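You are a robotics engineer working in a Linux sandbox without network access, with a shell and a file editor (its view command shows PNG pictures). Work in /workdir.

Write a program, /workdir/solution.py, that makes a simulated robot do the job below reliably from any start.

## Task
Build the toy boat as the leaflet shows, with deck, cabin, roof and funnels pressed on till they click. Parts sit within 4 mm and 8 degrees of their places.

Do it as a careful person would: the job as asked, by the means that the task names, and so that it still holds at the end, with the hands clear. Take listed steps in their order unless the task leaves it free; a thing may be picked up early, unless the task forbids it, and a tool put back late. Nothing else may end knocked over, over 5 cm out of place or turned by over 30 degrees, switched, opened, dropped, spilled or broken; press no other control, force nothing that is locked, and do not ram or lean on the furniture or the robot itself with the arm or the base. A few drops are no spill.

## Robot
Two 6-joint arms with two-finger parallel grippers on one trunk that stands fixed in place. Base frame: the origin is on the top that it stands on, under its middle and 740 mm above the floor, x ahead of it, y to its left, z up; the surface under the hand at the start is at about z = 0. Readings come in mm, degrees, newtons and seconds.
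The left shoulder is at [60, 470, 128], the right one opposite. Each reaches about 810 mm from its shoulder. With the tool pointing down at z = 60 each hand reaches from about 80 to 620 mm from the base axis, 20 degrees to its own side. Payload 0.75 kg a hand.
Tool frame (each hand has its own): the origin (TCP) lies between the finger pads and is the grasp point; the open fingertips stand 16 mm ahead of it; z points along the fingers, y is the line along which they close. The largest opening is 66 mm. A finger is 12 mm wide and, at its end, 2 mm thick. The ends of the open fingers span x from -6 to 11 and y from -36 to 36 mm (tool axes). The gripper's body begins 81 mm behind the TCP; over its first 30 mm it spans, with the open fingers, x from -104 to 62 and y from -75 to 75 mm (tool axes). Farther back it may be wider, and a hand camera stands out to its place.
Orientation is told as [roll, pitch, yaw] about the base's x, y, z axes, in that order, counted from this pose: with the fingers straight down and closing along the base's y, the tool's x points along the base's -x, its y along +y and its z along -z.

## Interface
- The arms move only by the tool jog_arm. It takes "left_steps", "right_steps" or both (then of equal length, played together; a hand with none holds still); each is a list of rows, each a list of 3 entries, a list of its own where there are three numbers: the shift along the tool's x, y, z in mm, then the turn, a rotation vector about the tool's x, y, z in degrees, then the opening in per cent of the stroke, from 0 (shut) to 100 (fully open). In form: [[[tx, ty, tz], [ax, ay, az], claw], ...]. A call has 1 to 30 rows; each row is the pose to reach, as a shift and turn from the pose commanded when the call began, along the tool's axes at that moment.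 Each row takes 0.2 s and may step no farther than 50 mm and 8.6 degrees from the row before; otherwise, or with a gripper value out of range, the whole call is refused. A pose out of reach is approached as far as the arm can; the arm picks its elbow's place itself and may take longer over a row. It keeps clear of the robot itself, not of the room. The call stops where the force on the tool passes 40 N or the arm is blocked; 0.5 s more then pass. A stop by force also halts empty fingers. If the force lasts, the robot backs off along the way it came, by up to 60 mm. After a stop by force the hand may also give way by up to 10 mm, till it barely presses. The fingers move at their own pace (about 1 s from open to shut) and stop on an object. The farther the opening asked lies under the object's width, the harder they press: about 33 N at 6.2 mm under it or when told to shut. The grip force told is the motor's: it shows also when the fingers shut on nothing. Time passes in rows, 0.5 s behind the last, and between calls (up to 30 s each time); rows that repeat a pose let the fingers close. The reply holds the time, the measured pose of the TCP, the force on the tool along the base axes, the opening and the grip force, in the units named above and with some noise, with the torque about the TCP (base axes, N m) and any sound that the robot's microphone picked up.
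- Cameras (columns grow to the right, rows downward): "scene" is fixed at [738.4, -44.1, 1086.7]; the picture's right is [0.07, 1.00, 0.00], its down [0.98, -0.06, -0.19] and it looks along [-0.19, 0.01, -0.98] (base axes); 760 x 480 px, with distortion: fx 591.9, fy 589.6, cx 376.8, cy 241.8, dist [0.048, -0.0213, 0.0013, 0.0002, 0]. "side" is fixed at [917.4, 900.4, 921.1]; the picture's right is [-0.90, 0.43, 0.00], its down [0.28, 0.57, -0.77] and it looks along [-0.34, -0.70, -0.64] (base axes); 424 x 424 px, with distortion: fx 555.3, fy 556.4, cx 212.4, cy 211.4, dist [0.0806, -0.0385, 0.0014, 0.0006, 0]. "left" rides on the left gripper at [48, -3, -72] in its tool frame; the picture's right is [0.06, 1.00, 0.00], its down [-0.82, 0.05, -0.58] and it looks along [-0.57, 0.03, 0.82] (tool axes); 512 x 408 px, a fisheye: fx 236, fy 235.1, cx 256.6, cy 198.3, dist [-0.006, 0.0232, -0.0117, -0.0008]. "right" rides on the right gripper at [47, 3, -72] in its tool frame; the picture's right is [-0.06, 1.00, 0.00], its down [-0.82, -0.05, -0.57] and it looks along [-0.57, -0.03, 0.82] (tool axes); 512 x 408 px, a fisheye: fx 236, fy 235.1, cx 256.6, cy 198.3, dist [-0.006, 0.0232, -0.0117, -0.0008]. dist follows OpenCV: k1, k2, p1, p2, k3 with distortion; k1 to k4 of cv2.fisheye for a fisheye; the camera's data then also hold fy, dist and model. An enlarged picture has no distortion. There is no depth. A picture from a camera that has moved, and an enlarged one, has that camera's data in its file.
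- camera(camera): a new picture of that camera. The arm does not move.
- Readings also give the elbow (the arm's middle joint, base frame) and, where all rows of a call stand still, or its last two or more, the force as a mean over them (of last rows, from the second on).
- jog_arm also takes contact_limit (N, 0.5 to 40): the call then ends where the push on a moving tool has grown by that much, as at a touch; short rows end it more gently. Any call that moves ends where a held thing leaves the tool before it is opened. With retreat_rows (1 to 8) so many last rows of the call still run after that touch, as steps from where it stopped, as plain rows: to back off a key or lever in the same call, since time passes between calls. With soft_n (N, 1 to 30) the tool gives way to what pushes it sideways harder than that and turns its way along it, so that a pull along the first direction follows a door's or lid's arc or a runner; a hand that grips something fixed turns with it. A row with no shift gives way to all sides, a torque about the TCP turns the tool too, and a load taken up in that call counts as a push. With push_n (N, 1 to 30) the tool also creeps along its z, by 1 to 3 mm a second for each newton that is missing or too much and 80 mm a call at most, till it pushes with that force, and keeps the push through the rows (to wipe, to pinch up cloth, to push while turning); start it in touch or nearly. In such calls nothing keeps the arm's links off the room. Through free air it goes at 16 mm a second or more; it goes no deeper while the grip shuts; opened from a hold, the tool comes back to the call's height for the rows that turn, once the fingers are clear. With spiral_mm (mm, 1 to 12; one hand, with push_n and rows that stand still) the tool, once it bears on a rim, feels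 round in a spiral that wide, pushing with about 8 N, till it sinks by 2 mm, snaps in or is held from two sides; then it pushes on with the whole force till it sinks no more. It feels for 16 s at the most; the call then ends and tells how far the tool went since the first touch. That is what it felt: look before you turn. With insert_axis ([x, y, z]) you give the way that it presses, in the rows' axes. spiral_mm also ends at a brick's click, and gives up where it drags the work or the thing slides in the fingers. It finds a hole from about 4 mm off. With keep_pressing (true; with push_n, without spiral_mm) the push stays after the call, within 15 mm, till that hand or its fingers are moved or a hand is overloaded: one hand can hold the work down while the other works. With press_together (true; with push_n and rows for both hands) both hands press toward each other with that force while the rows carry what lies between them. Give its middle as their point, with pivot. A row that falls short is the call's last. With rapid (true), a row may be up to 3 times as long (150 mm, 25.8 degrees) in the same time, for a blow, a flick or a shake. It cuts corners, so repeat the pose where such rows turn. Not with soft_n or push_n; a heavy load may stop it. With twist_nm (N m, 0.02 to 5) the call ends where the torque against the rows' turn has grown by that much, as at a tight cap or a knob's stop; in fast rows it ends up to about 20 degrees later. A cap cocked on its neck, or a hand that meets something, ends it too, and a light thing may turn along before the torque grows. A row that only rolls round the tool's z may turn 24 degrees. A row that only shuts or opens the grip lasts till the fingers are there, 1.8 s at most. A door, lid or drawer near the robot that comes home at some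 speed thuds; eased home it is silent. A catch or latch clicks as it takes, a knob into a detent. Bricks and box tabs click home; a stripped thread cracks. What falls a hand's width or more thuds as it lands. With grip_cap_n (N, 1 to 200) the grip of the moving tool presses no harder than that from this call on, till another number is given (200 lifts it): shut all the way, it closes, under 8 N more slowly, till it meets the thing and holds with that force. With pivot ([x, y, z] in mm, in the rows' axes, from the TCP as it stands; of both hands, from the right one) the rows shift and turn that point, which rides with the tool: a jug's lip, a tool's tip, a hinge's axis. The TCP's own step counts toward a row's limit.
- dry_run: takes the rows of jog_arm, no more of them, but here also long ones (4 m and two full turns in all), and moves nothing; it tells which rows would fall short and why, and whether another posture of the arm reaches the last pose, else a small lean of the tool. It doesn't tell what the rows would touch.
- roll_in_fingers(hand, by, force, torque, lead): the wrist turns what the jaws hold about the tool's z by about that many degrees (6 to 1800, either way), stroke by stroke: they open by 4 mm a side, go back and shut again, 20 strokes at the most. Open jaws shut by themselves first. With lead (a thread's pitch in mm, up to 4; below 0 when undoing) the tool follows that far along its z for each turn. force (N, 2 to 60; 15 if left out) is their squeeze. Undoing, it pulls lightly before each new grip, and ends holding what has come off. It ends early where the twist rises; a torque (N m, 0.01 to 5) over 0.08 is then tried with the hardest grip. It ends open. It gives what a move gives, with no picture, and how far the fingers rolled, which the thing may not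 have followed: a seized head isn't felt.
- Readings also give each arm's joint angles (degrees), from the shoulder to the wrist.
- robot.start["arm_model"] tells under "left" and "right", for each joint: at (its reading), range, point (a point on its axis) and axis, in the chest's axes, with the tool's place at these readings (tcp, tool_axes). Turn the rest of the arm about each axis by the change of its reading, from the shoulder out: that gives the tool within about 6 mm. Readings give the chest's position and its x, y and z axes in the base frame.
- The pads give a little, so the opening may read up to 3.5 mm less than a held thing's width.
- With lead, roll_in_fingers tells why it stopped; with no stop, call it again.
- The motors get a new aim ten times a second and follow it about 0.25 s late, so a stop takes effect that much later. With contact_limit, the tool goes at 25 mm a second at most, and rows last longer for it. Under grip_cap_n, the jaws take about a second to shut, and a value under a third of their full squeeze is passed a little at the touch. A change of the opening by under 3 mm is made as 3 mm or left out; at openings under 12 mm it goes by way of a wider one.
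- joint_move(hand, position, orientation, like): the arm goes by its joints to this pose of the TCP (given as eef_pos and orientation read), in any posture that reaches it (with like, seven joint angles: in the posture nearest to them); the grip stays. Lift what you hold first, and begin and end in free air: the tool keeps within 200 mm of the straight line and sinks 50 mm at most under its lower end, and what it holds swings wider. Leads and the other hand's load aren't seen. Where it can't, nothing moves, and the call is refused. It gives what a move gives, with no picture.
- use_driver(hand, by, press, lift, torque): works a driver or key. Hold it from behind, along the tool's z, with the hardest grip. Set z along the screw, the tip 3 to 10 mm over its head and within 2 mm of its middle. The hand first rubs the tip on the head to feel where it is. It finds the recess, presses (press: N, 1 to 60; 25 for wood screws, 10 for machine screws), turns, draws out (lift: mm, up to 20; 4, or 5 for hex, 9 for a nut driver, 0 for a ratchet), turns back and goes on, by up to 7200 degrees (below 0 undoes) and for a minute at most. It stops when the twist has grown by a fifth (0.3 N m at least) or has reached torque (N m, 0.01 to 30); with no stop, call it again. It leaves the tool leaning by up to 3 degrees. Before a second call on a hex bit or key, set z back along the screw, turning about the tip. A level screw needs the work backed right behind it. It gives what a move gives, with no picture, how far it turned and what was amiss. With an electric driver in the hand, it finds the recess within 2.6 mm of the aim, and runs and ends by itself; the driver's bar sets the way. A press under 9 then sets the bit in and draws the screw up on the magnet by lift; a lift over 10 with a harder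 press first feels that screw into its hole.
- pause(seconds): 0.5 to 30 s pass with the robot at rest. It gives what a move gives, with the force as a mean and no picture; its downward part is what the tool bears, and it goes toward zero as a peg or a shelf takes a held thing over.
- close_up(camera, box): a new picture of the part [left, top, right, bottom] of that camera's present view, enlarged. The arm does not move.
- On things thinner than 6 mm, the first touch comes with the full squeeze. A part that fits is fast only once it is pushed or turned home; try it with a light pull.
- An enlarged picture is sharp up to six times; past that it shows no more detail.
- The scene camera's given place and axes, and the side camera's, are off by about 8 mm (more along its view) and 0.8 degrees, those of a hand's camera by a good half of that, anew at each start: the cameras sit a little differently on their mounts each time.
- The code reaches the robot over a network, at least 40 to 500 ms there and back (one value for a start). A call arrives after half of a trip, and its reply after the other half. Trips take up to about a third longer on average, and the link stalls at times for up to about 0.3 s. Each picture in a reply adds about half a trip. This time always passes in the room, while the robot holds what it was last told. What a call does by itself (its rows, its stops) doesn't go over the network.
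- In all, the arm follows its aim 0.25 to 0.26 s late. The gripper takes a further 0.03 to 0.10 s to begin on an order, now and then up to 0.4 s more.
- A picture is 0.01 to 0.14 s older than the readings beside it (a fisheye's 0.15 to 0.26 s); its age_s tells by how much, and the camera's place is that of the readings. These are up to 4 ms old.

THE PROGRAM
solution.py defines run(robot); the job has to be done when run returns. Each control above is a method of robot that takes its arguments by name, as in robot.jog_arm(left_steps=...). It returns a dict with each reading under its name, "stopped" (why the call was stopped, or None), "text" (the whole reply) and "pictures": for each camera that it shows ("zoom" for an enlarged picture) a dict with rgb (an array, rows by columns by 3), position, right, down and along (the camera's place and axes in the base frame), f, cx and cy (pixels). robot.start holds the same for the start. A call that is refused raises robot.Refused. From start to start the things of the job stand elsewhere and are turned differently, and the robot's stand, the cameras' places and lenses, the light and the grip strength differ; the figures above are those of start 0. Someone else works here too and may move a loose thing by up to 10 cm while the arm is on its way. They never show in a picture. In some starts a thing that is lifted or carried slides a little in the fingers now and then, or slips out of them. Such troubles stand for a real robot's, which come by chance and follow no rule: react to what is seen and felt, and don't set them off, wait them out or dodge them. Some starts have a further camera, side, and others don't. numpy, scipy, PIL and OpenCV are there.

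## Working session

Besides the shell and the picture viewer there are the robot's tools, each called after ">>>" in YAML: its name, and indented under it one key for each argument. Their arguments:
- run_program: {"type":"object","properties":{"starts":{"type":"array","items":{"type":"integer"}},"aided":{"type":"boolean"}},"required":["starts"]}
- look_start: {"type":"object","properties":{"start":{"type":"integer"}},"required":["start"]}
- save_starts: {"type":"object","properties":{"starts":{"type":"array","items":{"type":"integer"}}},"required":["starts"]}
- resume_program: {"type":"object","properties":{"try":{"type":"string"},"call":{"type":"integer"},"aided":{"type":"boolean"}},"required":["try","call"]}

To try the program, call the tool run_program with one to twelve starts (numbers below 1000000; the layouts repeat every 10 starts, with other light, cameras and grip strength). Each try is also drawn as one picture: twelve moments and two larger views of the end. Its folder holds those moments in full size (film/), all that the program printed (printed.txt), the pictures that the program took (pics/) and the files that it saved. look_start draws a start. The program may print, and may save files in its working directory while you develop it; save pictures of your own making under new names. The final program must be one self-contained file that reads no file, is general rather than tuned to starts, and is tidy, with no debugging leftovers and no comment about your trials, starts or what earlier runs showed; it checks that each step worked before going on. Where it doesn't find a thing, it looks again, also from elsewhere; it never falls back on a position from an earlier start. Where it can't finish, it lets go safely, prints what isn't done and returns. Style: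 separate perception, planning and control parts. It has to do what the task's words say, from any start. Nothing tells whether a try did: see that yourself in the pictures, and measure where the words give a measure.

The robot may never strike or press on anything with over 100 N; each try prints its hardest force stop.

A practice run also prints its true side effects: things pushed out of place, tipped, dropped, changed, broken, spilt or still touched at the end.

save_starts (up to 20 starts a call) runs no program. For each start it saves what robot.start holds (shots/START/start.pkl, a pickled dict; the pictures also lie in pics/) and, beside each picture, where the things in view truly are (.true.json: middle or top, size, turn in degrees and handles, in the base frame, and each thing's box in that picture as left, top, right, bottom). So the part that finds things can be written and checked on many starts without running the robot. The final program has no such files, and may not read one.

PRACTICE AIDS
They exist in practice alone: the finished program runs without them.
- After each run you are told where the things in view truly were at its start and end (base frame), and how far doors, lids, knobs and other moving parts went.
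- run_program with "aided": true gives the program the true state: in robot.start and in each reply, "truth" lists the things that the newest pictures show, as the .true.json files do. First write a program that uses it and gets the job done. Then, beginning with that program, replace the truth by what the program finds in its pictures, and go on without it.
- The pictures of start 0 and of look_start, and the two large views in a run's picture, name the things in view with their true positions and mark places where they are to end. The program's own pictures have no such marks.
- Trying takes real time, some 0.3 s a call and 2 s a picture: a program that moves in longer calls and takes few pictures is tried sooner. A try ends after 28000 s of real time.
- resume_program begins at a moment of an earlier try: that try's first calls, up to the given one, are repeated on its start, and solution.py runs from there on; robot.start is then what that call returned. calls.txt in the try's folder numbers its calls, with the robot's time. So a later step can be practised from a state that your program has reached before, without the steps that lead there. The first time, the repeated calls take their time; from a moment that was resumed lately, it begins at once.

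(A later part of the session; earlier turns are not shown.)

```bash
cd /workdir; cat src/30_models.tpl src/40_fit.py
```

```text
# ======================================================================================
# Perception: the parts of the kit and the fingers
# ======================================================================================

BLUE, YELLOW, RED, ORANGE, GREEN, BLACK, WHITE, GREY, NAVY, PLAIN = range(10)


def boat_ring(half, z):
    half = np.array(half, float)
    ring = np.vstack([half * (1, -1), half[::-1]])
    return np.c_[ring, np.full(len(ring), z)]


def hull_shape():
    outer = [(-105, <h_y0=17.5>), (<h_x1=-97>, <h_y1=30>), (<h_x2=-80>, <h_y2=35>), (<h_x3=25>, <h_y2>), (<h_x4=55>, <h_y4=31>), (<h_x5=80>, <h_y5=21>), (<h_x6=97>, <h_y6=9.5>), (105, <h_y7=2>)]
    inner = [(<i_x0=-101>, <i_y0=16>), (<i_x1=-94>, <i_y1=26.5>), (<i_x2=-79.5>, <i_y2=31>), (<i_x3=25>, <i_y2>), (<i_x4=54>, <i_y4=27>), (<i_x5=78>, <i_y5=17.5>), (<i_x6=94>, <i_y6=6.5>), (<i_x7=99>, <i_y7=1>)]
    keel = np.array(outer) * (<k_sx=0.95>, <k_sy=0.82>)
    floor = np.array(inner) * (<f_sx=0.95>, <f_sy=0.78>)
    shape = Shape(1.5).loft([boat_ring(keel, 0), boat_ring(outer, <k_z=14>), boat_ring(outer, 40), boat_ring(inner, 40),
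                             boat_ring(inner, <k_z>), boat_ring(floor, FLOOR_Z)], BLUE, levels=(0, 1, 2, 3))
    shape.drop(lambda p: (np.abs(p[:, 0] - NOTCH_X) < 4.5) & (p[:, 2] > 30))
    for side in (1, -1):
        for way in (1, -1):
            x = NOTCH_X + way * <n_w=4>
            shape.line((x, side * <i_y2>, 40), (x, side * <h_y2>, 40), UP, -way * EX, BLUE)
            for y, out in ((<i_y2>, -side), (<h_y2>, side)):
                shape.line((x, side * y, <n_z=26>), (x, side * y, 40), out * EY, -way * EX, BLUE)
    for middle in POCKETS_X:
        for way in (1, -1):
            near, far, arm = (middle + way * d for d in (<b_in=15.7>, <b_out=18.2>, <b_arm=9>))
            for y0, y1, x0 in ((-<b_yo=11.2>, <b_yo>, near), (<b_yi=8.7>, <b_yo>, arm), (-<b_yo>, -<b_yi>, arm)):
                shape.block((min(x0, far), y0, FLOOR_Z), (max(x0, far), y1, <b_z=10>), 0, BLUE, foot=False)
    return shape


def deck_shape():
    edge = [(-<d_l=105>, <d_y0=17.5>), (<d_x1=-97>, <d_y1=30>), (<d_x2=-80>, <d_y2=35>), (<d_x3=25>, <d_y2>), (<d_x4=55>, <d_y4=31>), (<d_x5=80>, <d_y5=21>), (<d_x6=97>, <d_y6=9.5>), (<d_l>, <d_y7=2>)]
    top = np.array(edge) * (<d_sx=0.993>, <d_sy=0.98>)
    shape = Shape(1.5).loft([boat_ring(edge, <d_z0=4>), boat_ring(edge, <d_z1=7>), boat_ring(top, DECK_TOP)], YELLOW)
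    shape.curves[:, 15] = 0
    shape.step = 1.0
    shape.block((CABIN_X - <d_bx=28>, -<d_by=15>, DECK_TOP), (CABIN_X + <d_bx>, <d_by>, <d_bz=20>), <d_br=1>, YELLOW, foot=False)
    shape.lathe([(<p_r=4.7>, DECK_TOP, None), (<p_r>, <p_z=32>, 0), (<p_r2=3.5>, <p_top=35>, 0)], YELLOW, (POST_X, 0))
    shape.lathe([(<c_ro=12.2>, DECK_TOP, None), (<c_ro>, <c_z=16>, 0.4), (<c_ri=9.8>, <c_z>, 0.4), (<c_ri>, DECK_TOP, None)],
                YELLOW, (CUP_X, 0))
    shape.lathe([(<s_ro=7>, DECK_TOP, None), (<s_ro>, <s_z=24>, 0.4), (<s_ri=4.5>, <s_z>, 0.4), (<s_ri>, DECK_TOP, None)],
                YELLOW, (SOCKET_X, 0))
    return shape


def axle_shape():
    half = Shape().lathe([(<a_r=6>, 0, None), (<a_r>, <a_l=28>, 0.5), (<a_rod=3.3>, <a_l>, None), (<a_rod>, <w_0=38>, 0)], YELLOW)
    for low, high in ((<w_0>, <w_1=40>), (<w_2=51.5>, <w_3=53.5>)):
        half.lathe([(<w_ri=19.5>, low + 0.3, None), (<w_ri>, low, 0), (<w_ro=26>, low, 0), (<w_ro>, high, 0), (<w_ri>, high, 0),
                    (<w_ri>, high - 0.3, None)], RED, sides=16)
    half.lathe([(22, <w_1>, None), (22, <w_2>, None)], RED)
    return Shape().add(half, pose(turn(EY * np.pi / 2))).add(half, pose(turn(-EY * np.pi / 2)))


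def ballast_shape():
    return Shape().block((-<g_x=15>, -<g_y=8>, 0), (<g_x>, <g_y>, <g_z=22>), <g_r=0.8>, GREY, crease=1.0)


def cabin_shape():
    shape = Shape().block((-<e_x=33>, -<e_y=20>, 0), (<e_x>, <e_y>, CABIN_TOP), <e_r=2.5>, WHITE, crease=0.3)
    shape.block((-<r_x=17>, -<r_y=10>, CABIN_TOP), (<r_x>, <r_y>, <r_z=39>), <r_r=1>, WHITE, foot=False)
    porthole = Shape().lathe([(<o_r=5.3>, 0, None), (<o_r>, <o_h=0.5>, 0), (<o_ri=3.8>, <o_h>, 0), (<o_ri>, 0.1, None)], PLAIN, sides=6)
    for side in (1, -1):
        for x in (-<o_x=20>, 0, <o_x>):
            shape.add(porthole, pose(turn(-side * EX * np.pi / 2), (x, side * <e_y>, <o_z=20>)))
    return shape


def roof_shape():
    shape = Shape().block((-<t_x=38>, -<t_y=25>, 0), (<t_x>, <t_y>, ROOF_TOP), <t_r=2.5>, RED, crease=0.2)
    for x in (-PEG_X, PEG_X):
        shape.lathe([(<q_r=4.7>, ROOF_TOP, None), (<q_r>, <q_z=19>, 0), (<q_r2=3.5>, <q_top=22>, 0)], RED, (x, 0))
    return shape


def funnel_shape():
    return Shape().lathe([(<u_r=10>, 0, <u_f=0.5>), (<u_rb=10.2>, <u_b0=20>, 0), (<u_rb>, <u_b1=26>, 0), (<u_rt=10.5>, <u_top=36>, <u_ft=0.8>),
                          (<u_ri=7.5>, <u_top>, 0.4), (<u_ri>, 30, None)], [BLACK, YELLOW, BLACK, BLACK, BLACK, BLACK])


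def buoy_shape(paint):
    return Shape().lathe([(<l_ri=6>, 5, None), (<l_ri>, 0, <l_fi=4.5>), (<l_ro=16>, 0, <l_fo=4.8>), (<l_ro>, <l_z=10>, <l_fo>), (<l_ri>, <l_z>, <l_fi>),
                          (<l_ri>, 5, None)], paint, capped=False)


def captain_shape():
    shape = Shape().lathe([(<m_r=9>, 0, <m_f=1>), (<m_r>, <m_z=24>, <m_fs=5>)], NAVY)
    shape.lathe([(<m_rh=7.4>, <m_zh=23>, <m_fh=3>), (<m_rh>, <m_zc=36>, None)], PLAIN)
    return shape.lathe([(<m_rc=8.5>, <m_zc>, 1), (<m_rc>, <m_top=41>, <m_fc=1.7>)], WHITE)


def mast_shape():
    shape = Shape().lathe([(<s_r=3.9>, 0, <s_f=1>), (<s_r>, <s_z0=48>, None)], GREEN)
    shape.lathe([(<s_rc=9.5>, <s_z0>, <s_fc=2>), (<s_rc>, <s_z1=63>, <s_fc>), (<s_r2=4>, <s_z1>, None), (<s_r2>, <s_z2=82>, 0)], GREEN)
    return shape.lathe([(<s_rk=6>, <s_z2>, <s_fk=2>), (<s_rk>, <s_top=93>, <s_fk>)], GREEN)


def finger_shape(opening, margin=0.0):
    """Both fingers in the tool's frame; with a margin, as a screen that hides a little more."""
    sections = ((<F_n2=17.1>, <F_f2=-21.6>, <F_i2=5.3>, <F_o2=16>, -40), (<F_n=4.85>, <F_f=-4.85>, <F_i=0.3>, <F_o=1.8>, 16 + margin))
    if margin:
        sections = ((24, -30, 6, 32, -70), (23, -25, 5, 30, -48)) + sections
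    shape = Shape()
    for side in (1, -1):
        rings = [[(x, side * (opening / 2 + y), z) for x, y in ((far - margin, inner - margin / 3), (near + margin, inner - margin / 3),
                                                                (near + margin, outer + margin), (far - margin, outer + margin))][::side]
                 for near, far, inner, outer, z in sections]
        shape.loft(rings, BLACK, levels=(len(sections) - 1,))
    shape.curves[:, 15] = 0
    return shape


FLOOR_Z, NOTCH_X, POCKETS_X = <FLOOR=4>, <NOTCH=-35>, (<POCK0=-68>, <POCK1=30>)
DECK_TOP, POST_X, CABIN_X, CUP_X, SOCKET_X = <DTOP=8>, <POST=-80>, <CABX=-20>, <CUP=42>, <SOCK=76>
CABIN_TOP, ROOF_TOP, PEG_X = <CTOP=34>, <RTOP=10>, <PEG=18.5>


# ======================================================================================
# Perception: finding a shape's pose in a picture
# ======================================================================================

def ramp(value, low, high):
    return np.clip((value - low) / (high - low), 0, 1)


class View:
    """A picture with its camera's optics."""

    def __init__(self, picture, cast=(0.03, -0.13)):
        self.rgb = np.asarray(picture["rgb"])[..., :3].astype(np.float32)
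        self.size = np.array(self.rgb.shape[1::-1])
        axes = np.array([picture["right"], picture["down"], picture["along"]], float).T
        self.told = pose(Rotation.from_matrix(axes).as_matrix(), picture["position"])
        self.focal = np.array([picture["f"], picture.get("fy") or picture["f"]], float)
        self.centre = np.array([picture["cx"], picture["cy"]], float)
        self.model = picture.get("model")
        self.dist = np.array(picture["dist"], float) if self.model else None
        self.cast = cast
        self.layers = {}

    def project(self, points):
        x, y, z = np.moveaxis(np.asarray(points), -1, 0)
        k = self.dist
        if self.model == "fisheye":
            radius = np.maximum(np.hypot(x, y), 1e-9)
            angle = np.arctan2(radius, z)
            a2 = angle * angle
            gain = angle * (1 + a2 * (k[0] + a2 * (k[1] + a2 * (k[2] + a2 * k[3])))) / radius
            u, v = x * gain, y * gain
        else:
            u, v = x / np.maximum(z, 1e-3), y / np.maximum(z, 1e-3)
            if self.model:
                r2 = np.minimum(u * u + v * v, 2.0)
                gain = 1 + r2 * (k[0] + r2 * (k[1] + r2 * k[4]))
                u, v = (u * gain + 2 * k[2] * u * v + k[3] * (r2 + 2 * u * u),
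                        v * gain + k[2] * (r2 + 2 * v * v) + 2 * k[3] * u * v)
        return np.stack([u, v], -1) * self.focal + self.centre

    def rays(self, pixels):
        """Unit directions in the camera's frame."""
        pixels = np.asarray(pixels, float)
        plane = (pixels - self.centre) / self.focal
        for _ in range(6):
            if self.model == "fisheye":
                angle = np.maximum(np.linalg.norm(plane, axis=-1, keepdims=True), 1e-9)
                rays = np.concatenate([plane * np.sin(angle) / angle, np.cos(angle)], -1)
            else:
                rays = unit(np.concatenate([plane, np.ones_like(plane[..., :1])], -1))
            plane = plane + (pixels - self.project(rays)) / self.focal
        return rays

    def shows(self, points, margin=4):
        pixels = self.project(points)
        return ((pixels > margin) & (pixels < self.size - 1 - margin)).all(-1) & (unit(points)[..., 2] > 0.5)

    def layer(self, name, make):
        if name not in self.layers:
            self.layers[name] = make()
        return self.layers[name]

    def tones(self):
        """Brightness and two colour differences, scaled so that faint edges weigh alike."""
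        def make():
            r, g, b = np.moveaxis(self.rgb, -1, 0)
            tones = np.dstack([(r + g + b) / 3, 1.2 * (r - g), 1.2 * ((r + g) / 2 - b)])
            return cv2.GaussianBlur(tones, (0, 0), 0.7)
        return self.layer("tones", make)

    def chroma(self):
        """Log brightness, and log red and blue over green as they differ from the table top's."""
        def make():
            r, g, b = np.moveaxis(np.log(cv2.GaussianBlur(self.rgb, (0, 0), 0.8) + 4), -1, 0)
            return np.maximum(np.maximum(r, g), b), r - g - self.cast[0], b - g - self.cast[1]
        return self.layer("chroma", make)

    def likeness(self, paint):
        """How much each pixel looks like that paint, 0 to 1."""
        def make():
            light, red, blue = self.chroma()
            dark = np.percentile(light[::4, ::4], 80) - light
            if paint == BLUE:
                return ramp(blue - red, 0.25, 0.6) * ramp(blue, 0.1, 0.25) * ramp(red, 0.0, -0.1)
            if paint == YELLOW:
                return ramp(-blue, 0.22, 0.5) * ramp(red, -0.1, 0.0) * ramp(red, 0.55, 0.4)
            if paint == RED:
                return ramp(red, 0.25, 0.6) * ramp(blue / np.maximum(red, 0.1), -0.55, -0.35)
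            if paint == ORANGE:
                return ramp(red, 0.25, 0.55) * ramp(blue / np.maximum(red, 0.1), -0.25, -0.5)
            if paint == GREEN:
                return ramp(-red, 0.12, 0.35) * ramp(blue, 0.05, -0.1)
            if paint == BLACK:
                return ramp(dark, 0.6, 1.2) * ramp(np.hypot(red, blue), 0.45, 0.3)
            if paint == NAVY:
                return ramp(dark, 0.3, 0.8) * ramp(blue, 0.15, 0.35) * ramp(red, -0.6, -0.4)
            if paint == WHITE:
                return ramp(blue, -0.07, 0.01) * ramp(np.hypot(red, blue), 0.3, 0.18) * ramp(dark, 0.9, 0.5)
            if paint == GREY:
                return ramp(blue, -0.04, 0.08) * ramp(np.hypot(red, blue), 0.42, 0.3) * ramp(dark, 1.4, 1.0)
            return np.zeros_like(light)
        return self.layer(paint, lambda: make().astype(np.float32))


def sample(image, pixels):
    pixels = np.asarray(pixels, np.float32)
    return cv2.remap(image, pixels[..., 0], pixels[..., 1], cv2.INTER_LINEAR, borderMode=cv2.BORDER_REPLICATE)


class Sighting:
    """A fitted pose in the camera's frame, what the picture tells about it, and how well it fits."""

    def __init__(self, frame, information=np.zeros((6, 6)), match=0.0, colour=0.0, share=0.0):
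        self.frame, self.information, self.match, self.colour, self.share = frame, information, match, colour, share


def edge_candidates(view, outline, frame, reach):
    """The likeliest picture edges across each outline point: offsets in pixels and strengths."""
    pixels, normal, tangent, scale = outline.in_picture(view, frame)
    steps = np.arange(-reach - 2, reach + 3)
    lines = pixels[:, None] + steps[:, None] * normal[:, None]
    tones = sum(sample(view.tones(), lines + k * tangent[:, None]) for k in (-3, -1.5, 0, 1.5, 3)) / 5
    slope = np.linalg.norm(tones[:, 2:] - tones[:, :-2], axis=2) / 2
    before, here, after = slope[:, :-2], slope[:, 1:-1], slope[:, 2:]
    offsets = steps[2:-2] + np.clip((after - before) / np.maximum(2 * (2 * here - before - after), 1e-6), -0.5, 0.5)
    faint = 0.8 + 0.012 * tones[:, 2:-2, 0]
    strength = (here >= before) * (here > after) * ramp(here / faint, 0.5, 1.5) * (here / (here + 4 * faint))
    colour = np.zeros(len(pixels))
    for paint in set(outline.paint[outline.border]) - {PLAIN}:
        rows = outline.border & (outline.paint == paint)
        inner, outer = (sample(view.likeness(paint), lines[rows, 2:-2] + k * normal[rows, None]) for k in (-3, 3))
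        trust = 0.5 if paint in (WHITE, GREY, BLACK, NAVY) else 0.85
        strength[rows] *= 1.5 * np.clip(1 - trust + trust * (inner - outer), 0.05, 1)
        colour[rows] = (inner - outer)[:, reach]
    best = np.argsort(-strength, axis=1)[:, :4]
    return np.take_along_axis(offsets, best, 1), np.take_along_axis(strength, best, 1), scale, colour


def refine(view, shape, frame, expected, doubt, screens=None, reaches=(7, 4, 3)):
    """Fit the outline to the picture's edges, held by an expected pose and its covariance."""
    belief = np.linalg.inv(doubt)
    for reach in reaches:
        outline = Outline(view, shape, frame, screens)
        if len(outline.points) < 12:
            return Sighting(frame)
        offsets, strength, scale, colour = edge_candidates(view, outline, frame, reach)
        slopes = np.c_[outline.normals, np.cross(outline.points, outline.normals)] * scale[:, None]
        softness = (outline.blur * scale) ** 2
        strayed, step = twist_between(expected, frame), np.zeros(6)
        for width in np.geomspace(reach / 2, max(reach / 5, 0.8), 6):
            misses = offsets - (slopes @ step)[:, None]
            odds = strength * np.exp(-misses ** 2 / (2 * (width ** 2 + softness))[:, None])
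            odds /= odds.sum(1, keepdims=True) + 0.06
            trust = outline.weight / (2 * width ** 2 + 4 * softness + (0.25 * scale) ** 2)
            information = slopes.T @ (slopes * (trust * odds.sum(1))[:, None])
            pull = slopes.T @ (trust * (odds * offsets).sum(1))
            step = np.linalg.solve(information + belief, pull - belief @ strayed)
        frame = twisted(frame, step)
    tinted = outline.weight * (outline.border & (outline.paint != PLAIN))
    sighting = Sighting(frame, information, np.average(odds.sum(1), weights=outline.weight + 1e-9),
                        np.average(colour, weights=tinted + 1e-9), outline.weight.sum() / outline.whole)
    sighting.detail = outline, slopes, trust * odds.sum(1), (odds * misses).sum(1) / (odds.sum(1) + 1e-9)
    return sighting


def evidence(view, paints, grain):
    """Coarse maps for the search, `grain` pixels a cell: edges by direction, and paints."""
    def shrunk(image):
        return cv2.resize(image, None, fx=1 / grain, fy=1 / grain, interpolation=cv2.INTER_AREA)

    def edges():
        fine = max(1, grain // 2)
        tones = cv2.resize(view.tones(), None, fx=1 / fine, fy=1 / fine, interpolation=cv2.INTER_AREA)
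        du, dv = cv2.Sobel(tones, -1, 1, 0) / 8, cv2.Sobel(tones, -1, 0, 1) / 8
        uu, uv, vv = (du * du).sum(2), (du * dv).sum(2), (dv * dv).sum(2)
        total = uu + vv + 1e-6
        strength = total / (total + (2 + 0.035 * tones[..., 0]) ** 2)
        maps = []
        for angle in np.arange(8) * np.pi / 8:
            c, s = np.cos(angle), np.sin(angle)
            aligned = strength * np.clip((c * c * uu + 2 * c * s * uv + s * s * vv) / total, 0, 1) ** 4
            aligned = cv2.dilate(aligned.astype(np.float32), np.ones((2 + (grain > 1),) * 2))
            maps.append(cv2.resize(aligned, shrunk(view.rgb[..., 0]).shape[::-1], interpolation=cv2.INTER_AREA))
        return np.array([cv2.GaussianBlur(m, (0, 0), 0.7) for m in maps])

    tints = {p: view.layer((p, grain), lambda: cv2.GaussianBlur(shrunk(view.likeness(p)), (0, 0), 0.7)) for p in paints}
    return view.layer(("edges", grain), edges), tints


def search(view, shape, expected, doubt, screens=None, keep=3):
    """The poses within the doubt whose outlines suit the picture best, from coarse to fine."""
    outline = Outline(view, shape, expected, screens, gap=2.0)
    if len(outline.points) < 12:
        return []
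    random = np.random.default_rng(len(outline.points))
    chosen = random.choice(len(outline.points), 140, p=outline.weight / outline.weight.sum())
    pixels, normal, _, scale = (values[chosen] for values in outline.in_picture(view, expected))
    points, normals = outline.points[chosen], outline.normals[chosen]
    paint = np.where(outline.border, outline.paint, PLAIN)[chosen]
    bins = np.round(np.arctan2(normal[:, 1], normal[:, 0]) * 8 / np.pi).astype(int) % 8
    root = np.linalg.cholesky(doubt)
    slopes = np.c_[normals, np.cross(points, normals)] * scale[:, None] @ root
    sways, modes = np.linalg.eigh(slopes.T @ slopes / len(points))
    sways, root = np.sqrt(np.maximum(sways, 1e-9)), root @ modes
    extent = np.sqrt(np.linalg.eigvalsh(np.cov(pixels.T))[0])

    def scores(draws, grain):
        edges, tints = evidence(view, set(paint) - {PLAIN}, grain)
        twists = draws @ root.T
        moved = points @ Rotation.from_rotvec(twists[:, 3:]).as_matrix().transpose(0, 2, 1) + twists[:, None, :3]
        cells = (view.project(carry(expected, moved)) + 0.5) / grain
        limit = np.array(edges.shape[:0:-1]) - 1
        whole = np.clip(cells, 0, limit).astype(int)
        total = edges[bins, whole[..., 1], whole[..., 0]].sum(1)
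        for tint, image in tints.items():
            rows = paint == tint
            inner, outer = (np.clip(cells[:, rows] + k * normal[rows], 0, limit).astype(int) for k in (-1.5, 1.5))
            total += 1.5 * (image[inner[..., 1], inner[..., 0]] - image[outer[..., 1], outer[..., 0]]).sum(1)
        return total / len(points) - 0.004 * (draws ** 2).sum(1)

    grain = int(2 ** np.clip(np.round(np.log2(min(sways[-1] / 2, extent / 3))), 1, 4))
    draws = 1.3 * random.standard_normal((2500, 6))
    while True:
        for _ in range(2):
            order = np.argsort(-scores(draws, grain))[:400]
            leaders = []
            while len(order) and len(leaders) < 12:
                leaders.append(draws[order[0]])
                order = order[np.linalg.norm((draws[order] - leaders[-1]) * sways, axis=1) > 1.2 * grain]
            stride = np.minimum(0.7 * grain / sways, 0.6)
            draws = np.vstack([leaders, np.repeat(leaders, 60, axis=0) + stride * random.standard_normal((60 * len(leaders), 6))])
        if grain <= 2:
            return [twisted(expected, root @ leader) for leader in leaders[:keep]]
        grain //= 2


def locate(view, shape, expected, doubt, screens=None):
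    """The best fit of the shape near an expected pose in the camera's frame."""
    starts = search(view, shape, expected, doubt, screens)
    sightings = [refine(view, shape, start, expected, doubt, screens, (6, 4)) for start in starts + [expected]]
    best = max(sightings, key=lambda s: s.match + 0.5 * s.colour)
    return refine(view, shape, best.frame, expected, doubt, screens, (4, 3))
```

```bash
cd /workdir; cat dev/core.py dev/fit1.py dev/draw.py dev/exp_base.py dev/kin.py dev/mont.py
```

```text
import re,json,os,glob,pickle,sys
W='/workdir/'
def params():
    t=open(W+'src/30_models.tpl').read()
    P={k:float(v) for k,v in re.findall(r'<(\w+)=(-?[\d.]+)>',t)}
    if os.path.exists(W+'src/params.json'): P.update({k:v for k,v in json.load(open(W+'src/params.json')).items() if k in P})
    return P
def models_src(P=None,nd=None):
    P=P or params()
    fmt=(lambda k,v:repr(float(v))) if nd is None else (lambda k,v:'%g'%round(v,3 if '_s' in k and abs(v)<1.01 and k[-2:] in('sx','sy') else nd))
    return re.sub(r'<(\w+)(=-?[\d.]+)?>',lambda m:fmt(m.group(1),P[m.group(1)]),open(W+'src/30_models.tpl').read())
def source(upto='99',nd=None):
    out=''
    for f in sorted(glob.glob(W+'src/[0-9]*')):
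        if os.path.basename(f)[:2]>upto: continue
        out+=models_src(nd=nd) if f.endswith('.tpl') else open(f).read()
    return out
def load(g,upto='99'):
    s=source(upto);fn='/tmp/solution_dev.py';open(fn,'w').write(s);exec(compile(s,fn,'exec'),g)
import sys;sys.path.insert(0,'/workdir/dev')
import core,pickle,time,json;core.load(globals(),'49')
from draw import overlay
from mont import mont
np.set_printoptions(suppress=True,linewidth=220,precision=2)
def shapes():
    return {'boat hull':hull_shape(),'boat deck':deck_shape(),'paddle wheel axle':axle_shape(),'ballast weight':ballast_shape(),'boat cabin':cabin_shape(),'cabin roof':roof_shape(),'boat funnel':funnel_shape(),'white lifebuoy':buoy_shape(WHITE),'orange lifebuoy':buoy_shape(ORANGE),'toy captain':captain_shape(),'boat mast':mast_shape()}
def truth_pose(t):
    c=np.array(t['centre'],float);c[2]=t['foot_top_z'][0] if 'axle' not in t['name'] else c[2]
    return upright(c,t['yaw']*DEG)
def things(start):
    T=start['truth'];return T['things'] if isinstance(T,dict) else T
def rpy(o): return Rotation.from_euler('xyz',o,degrees=True).as_matrix()@FINGERS_DOWN
def handeye0(start,side): return inverse(pose(rpy(start[side+'_orientation']),start[side+'_eef_pos']))@View(start['pictures'][side]).told
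def calib_fingers(view,X0,width):
    E=inverse(X0);G=twist_map(X0);doubt=G@spread([4,4,4],.5)@G.T
    return locate(view,finger_shape(width),E,doubt)
if __name__=='__main__':
    ims=[]
    for i in range(20):
        s=pickle.load(open(f'shots/{i}/start.pkl','rb'))
        for side in ('left','right'):
            v=View(s['pictures'][side]);X0=handeye0(s,side);t=time.time();r=calib_fingers(v,X0,s[side+'_grip_width'])
            X=inverse(r.frame);print(i,side,X[:3,3]-X0[:3,3],twist_between(X0,X)[3:]/DEG,'%.2f %.2f t%.2f'%(r.match,r.colour,time.time()-t))
            if i<3: ims.append(overlay(v,[r],1.5)[100:550,100:650])
    mont(ims,'v/a.png',3)
import cv2,numpy as np
def overlay(view,items,scale=1.5,text='',crop=None):
    im=(255*(view.rgb[...,::-1]/255.)**0.75).astype(np.uint8);im=cv2.resize(im,None,fx=scale,fy=scale,interpolation=cv2.INTER_CUBIC)
    allp=[]
    for it in items:
        if hasattr(it,'detail'):
            o,sl,w,res=it.detail;px=o.in_picture(view,it.frame)[0];good=w>0.25*np.percentile(w,80)
        elif isinstance(it,tuple):
            o,fr=it;px=o.in_picture(view,fr)[0];good=None
        else: continue
        allp.append(px)
        for k,p in enumerate(px):
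            c=(255,255,0) if good is None else (0,255,0) if good[k] else (255,0,255)
            q=((p+.5)*scale-.5)*16;cv2.circle(im,(int(q[0]),int(q[1])),12,c,-1,cv2.LINE_AA,4)
    if crop and allp:
        p=np.vstack(allp)*scale;c=(p.min(0)+p.max(0))/2;h=crop//2
        im=cv2.getRectSubPix(im,(crop,crop),(float(int(c[0]))+.5,float(int(c[1]))+.5))
    cv2.putText(im,text,(5,18),0,.5,(0,255,255),1,cv2.LINE_AA);return im
import numpy as np, pickle, time, os
from scipy.spatial.transform import Rotation as Rot
DOWN=np.diag([-1.,1,-1])
def rv(v): return Rot.from_rotvec(np.asarray(v,float)).as_matrix()
def rpy(o): return Rot.from_euler('xyz',o,degrees=True).as_matrix()@DOWN
def T(R,p):
    M=np.eye(4);M[:3,:3]=R;M[:3,3]=p;return M
def tool(p,yaw=0,tilt=0):
    # tilt>0: fingers lean toward heading yaw (camera side goes down)
    return T(rv([0,0,np.radians(yaw)])@rv([0,-np.radians(tilt),0])@DOWN,p)
LOG=[]
class Arm:
    def __init__(s,robot,side):
        s.robot=robot;s.side=side;s.r=robot.start;s.cmd=s.meas();s.grip=100
    def meas(s): return T(rpy(s.r[s.side+'_orientation']),s.r[s.side+'_eef_pos'])
    def rows(s,poses,grips=None,**kw):
        inv=np.linalg.inv(s.cmd);rows=[]
        for i,P in enumerate(poses):
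            D=inv@P
            rows.append([D[:3,3].tolist(),np.degrees(Rot.from_matrix(D[:3,:3]).as_rotvec()).tolist(),float(s.grip if grips is None else grips[i])])
        s.r=s.robot.jog_arm(**{s.side+'_steps':rows},**kw)
        s.cmd=poses[-1].copy()
        if grips is not None:s.grip=grips[-1]
        LOG.append(dict(kind='jog',side=s.side,cmd=s.cmd.copy(),poses=poses,kw=kw,grip=s.grip,r={k:v for k,v in s.r.items() if k!='pictures'}))
        if s.r['stopped']: print('STOP',s.r['stopped'])
        return s.r
    def go(s,P,step=35,turn=7,hold=1,**kw):
        A=s.cmd;d=P[:3,3]-A[:3,3];w=Rot.from_matrix(P[:3,:3]@A[:3,:3].T).as_rotvec()
        n=max(1,int(np.ceil(max(np.linalg.norm(d)/step,np.degrees(np.linalg.norm(w))/turn))))
        ps=[T(rv(w*k/n)@A[:3,:3],A[:3,3]+d*k/n) for k in range(1,n+1)]+[P]*hold
        for k in range(0,len(ps),30): s.rows(ps[k:k+30],**kw)
        return s.r
    def shift(s,d,**kw):
        P=s.cmd.copy();P[:3,3]+=d;return s.go(P,**kw)
    def claw(s,g,n=1): return s.rows([s.cmd]*n,[g]*n)
    def show(s,tag=''):
        M=s.meas();e=M[:3,3]-s.cmd[:3,3];w=np.degrees(Rot.from_matrix(M[:3,:3]@s.cmd[:3,:3].T).as_rotvec())
        print(tag,'cmd',s.cmd[:3,3].round(1),'err',e.round(1),w.round(1),'F',s.r[s.side+'_wrist_force'],'w',s.r[s.side+'_grip_width'],s.r[s.side+'_grip_force'])
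def pic(robot,cam,box=None,tag=''):
    r=robot.camera(camera=cam) if box is None else robot.close_up(camera=cam,box=box)
    p=r['pictures'][cam if box is None else 'zoom']
    LOG.append(dict(kind='pic',cam=cam,box=box,tag=tag,pic=p,r={k:v for k,v in r.items() if k!='pictures'}))
    return p
def save(robot,name='log.pkl'):
    pickle.dump(dict(start=robot.start,log=LOG),open(name,'wb'))
def camT(p): return T(np.array([p['right'],p['down'],p['along']]).T,p['position'])
def proj(p,Pc):
    Pc=np.atleast_2d(Pc);k=p.get('dist');m=p.get('model');x,y,z=Pc.T
    if m=='fisheye':
        r=np.hypot(x,y);th=np.arctan2(r,z);t2=th*th;s=th*(1+t2*(k[0]+t2*(k[1]+t2*(k[2]+t2*k[3]))))/np.maximum(r,1e-9);u,v=x*s,y*s
    else:
        u,v=x/z,y/z
        if m=='radial':
            r2=u*u+v*v;s=1+r2*(k[0]+r2*(k[1]+r2*k[4]));u,v=u*s+2*k[2]*u*v+k[3]*(r2+2*u*u),v*s+k[2]*(r2+2*v*v)+2*k[3]*u*v
    return np.c_[p['f']*u+p['cx'],p.get('fy',p['f'])*v+p['cy']]
def zoom_at(robot,cam,base,pos,rad,tag=''):
    Pc=np.linalg.inv(camT(base))@np.r_[pos,1];c=proj(base,Pc[:3])[0];h=base['f']*rad/np.linalg.norm(Pc[:3])
    H,W=base['rgb'].shape[:2]
    box=[max(0,c[0]-h),max(0,c[1]-h),min(W,c[0]+h),min(H,c[1]+h)]
    if box[2]-box[0]<8 or box[3]-box[1]<8: return None
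    return pic(robot,cam,[int(round(b)) for b in box],tag)
def wrist_dist(side,P):
    w=P[:3,3]-200*P[:3,2];return np.linalg.norm(w-[60,470 if side=='left' else -470,128])
def reachable(side,p,yaw,lim=590,t0=0):
    sh=np.array([60,470 if side=='left' else -470]);d=np.array(p[:2])-sh;ax=np.array([d[1],-d[0],0])/np.linalg.norm(d)
    for t in range(t0,60,2):
        P=tool(p,yaw,0);P[:3,:3]=rv(ax*np.radians(t))@P[:3,:3]
        if wrist_dist(side,P)<lim: return P
import numpy as np
from scipy.spatial.transform import Rotation as Rot
DOWN=np.diag([-1.,1,-1])
def rv(v): return Rot.from_rotvec(np.asarray(v,float)).as_matrix()
def rpy(o): return Rot.from_euler('xyz',o,degrees=True).as_matrix()@DOWN
def T(R,p):
    M=np.eye(4);M[:3,:3]=R;M[:3,3]=p;return M
IDX=[0,1,3,4,5,6]
class Kin:
    def __init__(s,start,side):
        m=start['arm_model'][side];c=np.array([0,0,128.])
        s.q0=np.radians(m['at'])[IDX];s.pt=np.array(m['point'])[IDX]+c
        a=np.array(m['axis'])[IDX];s.ax=a/np.linalg.norm(a,axis=1)[:,None]
        s.T0=T(Rot.from_matrix(np.array(m['tool_axes']).T).as_matrix(),np.array(m['tcp'])+c)
    def fk(s,q,jac=False):
        M=np.eye(4);A=[];P=[]
        for i in range(6):
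            A.append(M[:3,:3]@s.ax[i]);P.append(M[:3,:3]@s.pt[i]+M[:3,3])
            R=rv(s.ax[i]*(q[i]-s.q0[i]));M=M@T(R,s.pt[i]-R@s.pt[i])
        M=M@s.T0
        if not jac:return M
        A=np.array(A);P=np.array(P)
        return M,np.vstack([np.cross(A,M[:3,3]-P).T,A.T])
    def ik(s,P,q):
        q=q.copy()
        for _ in range(30):
            M,J=s.fk(q,True);e=np.r_[P[:3,3]-M[:3,3],Rot.from_matrix(P[:3,:3]@M[:3,:3].T).as_rotvec()]
            d=np.linalg.solve(J,e);q+=d*min(1,0.3/max(1e-9,abs(d).max()))
            if abs(d).max()<1e-7:break
        return q
import cv2,numpy as np,sys
def mont(ims,out,cols=3,scale=1):
    ims=[cv2.imread(f) if isinstance(f,str) else f for f in ims]
    h=max(i.shape[0] for i in ims); w=max(i.shape[1] for i in ims)
    ims=[cv2.copyMakeBorder(i,0,h-i.shape[0],0,w-i.shape[1],0) for i in ims]
    cols=min(cols,len(ims))
    while len(ims)%cols: ims.append(np.zeros_like(ims[0]))
    M=np.vstack([np.hstack(ims[k:k+cols]) for k in range(0,len(ims),cols)])
    if scale!=1: M=cv2.resize(M,None,fx=scale,fy=scale,interpolation=cv2.INTER_AREA if scale<1 else cv2.INTER_CUBIC)
    cv2.imwrite(out,M)
if __name__=='__main__': mont(sys.argv[3:],sys.argv[1],int(sys.argv[2]))
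```

View /workdir/start0/pics/000_scene.png

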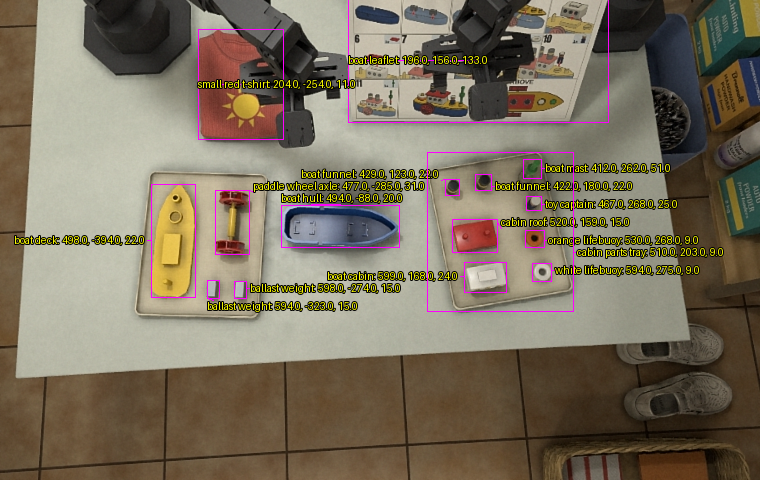

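```bash
cd /workdir; cat dev/v1.py dev/e3.py; ls v runs/002_start5 runs/002_start5/pics runs/005_start4 data pics | head -150
```

```text
import pickle,sys;sys.path.insert(0,'dev')
from mont import *
D=pickle.load(open(sys.argv[1]+'/log.pkl','rb'))
P=[l for l in D['log'] if l['kind']=='pic']
if len(sys.argv)==2:
    print([(i,l['cam'][0],l['tag'].split()[-1],'z' if l['box'] else '') for i,l in enumerate(P)])
else:
    ims=[]
    for i in map(int,sys.argv[3:]):
        im=P[i]['pic']['rgb'][...,::-1].copy();cv2.putText(im,str(i),(5,20),0,.6,(0,255,255),2);ims.append(im)
    mont(ims,'v/a.png',int(sys.argv[2]))
def run(robot):
    tr={}
    for t in robot.start['truth']['things'] if isinstance(robot.start['truth'],dict) else robot.start['truth']:
        tr.setdefault(t['name'],[]).append(t)
    print(tr.keys())
    R=Arm(robot,'right');L=Arm(robot,'left')
    R.go(tool([330,-420,220],0));L.go(tool([330,480,240],0))
    for cam in ('scene','side'):
        b=pic(robot,cam,tag='all')
        for n in tr:
            if 'tray' in n or 'leaflet' in n or 'shirt' in n: continue
            t=tr[n][0];zoom_at(robot,cam,b,t['centre'],max(55,max(t['size'])*.6),n)
    for a,names in ((R,['boat deck','ballast weight','paddle wheel axle','boat hull']),(L,['white lifebuoy','boat cabin','cabin roof','orange lifebuoy','toy captain','boat mast','boat funnel'])):
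        for n in names:
            t=tr[n][0];c=np.array(t['centre']);big=max(t['size'])
            for yaw,back,up in ((-50,0,50),(0,-25,55),(50,25,50),(100,0,70)) if a is R else ((-110,0,50),(-60,-25,55),(-10,25,50),(40,0,70)):
                z=t['foot_top_z'][1]+up+(20 if big>150 else 0)
                if a is L: z=max(z,140 if n in('boat mast','toy captain') else 100)
                p=c-back*np.array([np.cos(np.radians(yaw)),np.sin(np.radians(yaw)),0]);p[2]=z
                P=reachable(a.side,p,yaw)
                if a is L:
                    up_=a.cmd.copy();up_[2,3]=max(150,up_[2,3]);a.go(up_,hold=0);Q=P.copy();Q[2,3]=max(150,z);a.go(Q,hold=0)
                a.go(P,hold=3)
                b=pic(robot,a.side,tag=n)
                zoom_at(robot,a.side,b,c,big*.5+(22 if big<150 else -10),n)
        if a is R:
            a.go(tool([420,-60,200],30,10))
            for g in (100,75,50,25,0):
                a.claw(g,2);pic(robot,'right',tag='fing');pic(robot,'right',[150,100,362,300],'fing')
            a.claw(100);a.go(tool([330,-420,220],0))
        else:
            a.shift([0,0,60]);a.go(tool([440,60,200],-40,20))
            for g in (100,50):
                a.claw(g,2);pic(robot,'left',tag='fing');pic(robot,'left',[150,100,362,300],'fing')
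    save(robot)
data:

pics:

runs/002_start5:
calls.txt
film
film.png
pics
printed.txt
solution.py

runs/002_start5/pics:
000_left.json
000_left.png
000_right.json
000_right.png
000_scene.json
000_scene.png
000_side.json
000_side.png
001_zoom.json
001_zoom.png
002_zoom.json
002_zoom.png
003_zoom.json
003_zoom.png
004_zoom.json
004_zoom.png
005_zoom.json
005_zoom.png
006_zoom.json
006_zoom.png
007_zoom.json
007_zoom.png
008_zoom.json
008_zoom.png
009_zoom.json
009_zoom.png
010_zoom.json
010_zoom.png
011_zoom.json
011_zoom.png
012_zoom.json
012_zoom.png
013_zoom.json
013_zoom.png

runs/005_start4:
calls.txt
film
film.png
log.pkl
pics
printed.txt
solution.py

v:
a.png
b.png
c.png
m0.png
m4.png
m8.png
```

```bash
cd /workdir; python dev/mont.py v/m0.png 3 runs/002_start5/pics/00[1-6]_zoom.png; python dev/v1.py runs/005_start4 4 24 25 26 27 32 33 34 35 40 41 42 43 48 49 50 51; python -c "
import cv2
a=cv2.imread('v/a.png');print(a.shape);cv2.imwrite('v/a.png',cv2.resize(a,None,fx=.8,fy=.8,interpolation=cv2.INTER_AREA))"
```

```text
(2048, 2048, 3)
```

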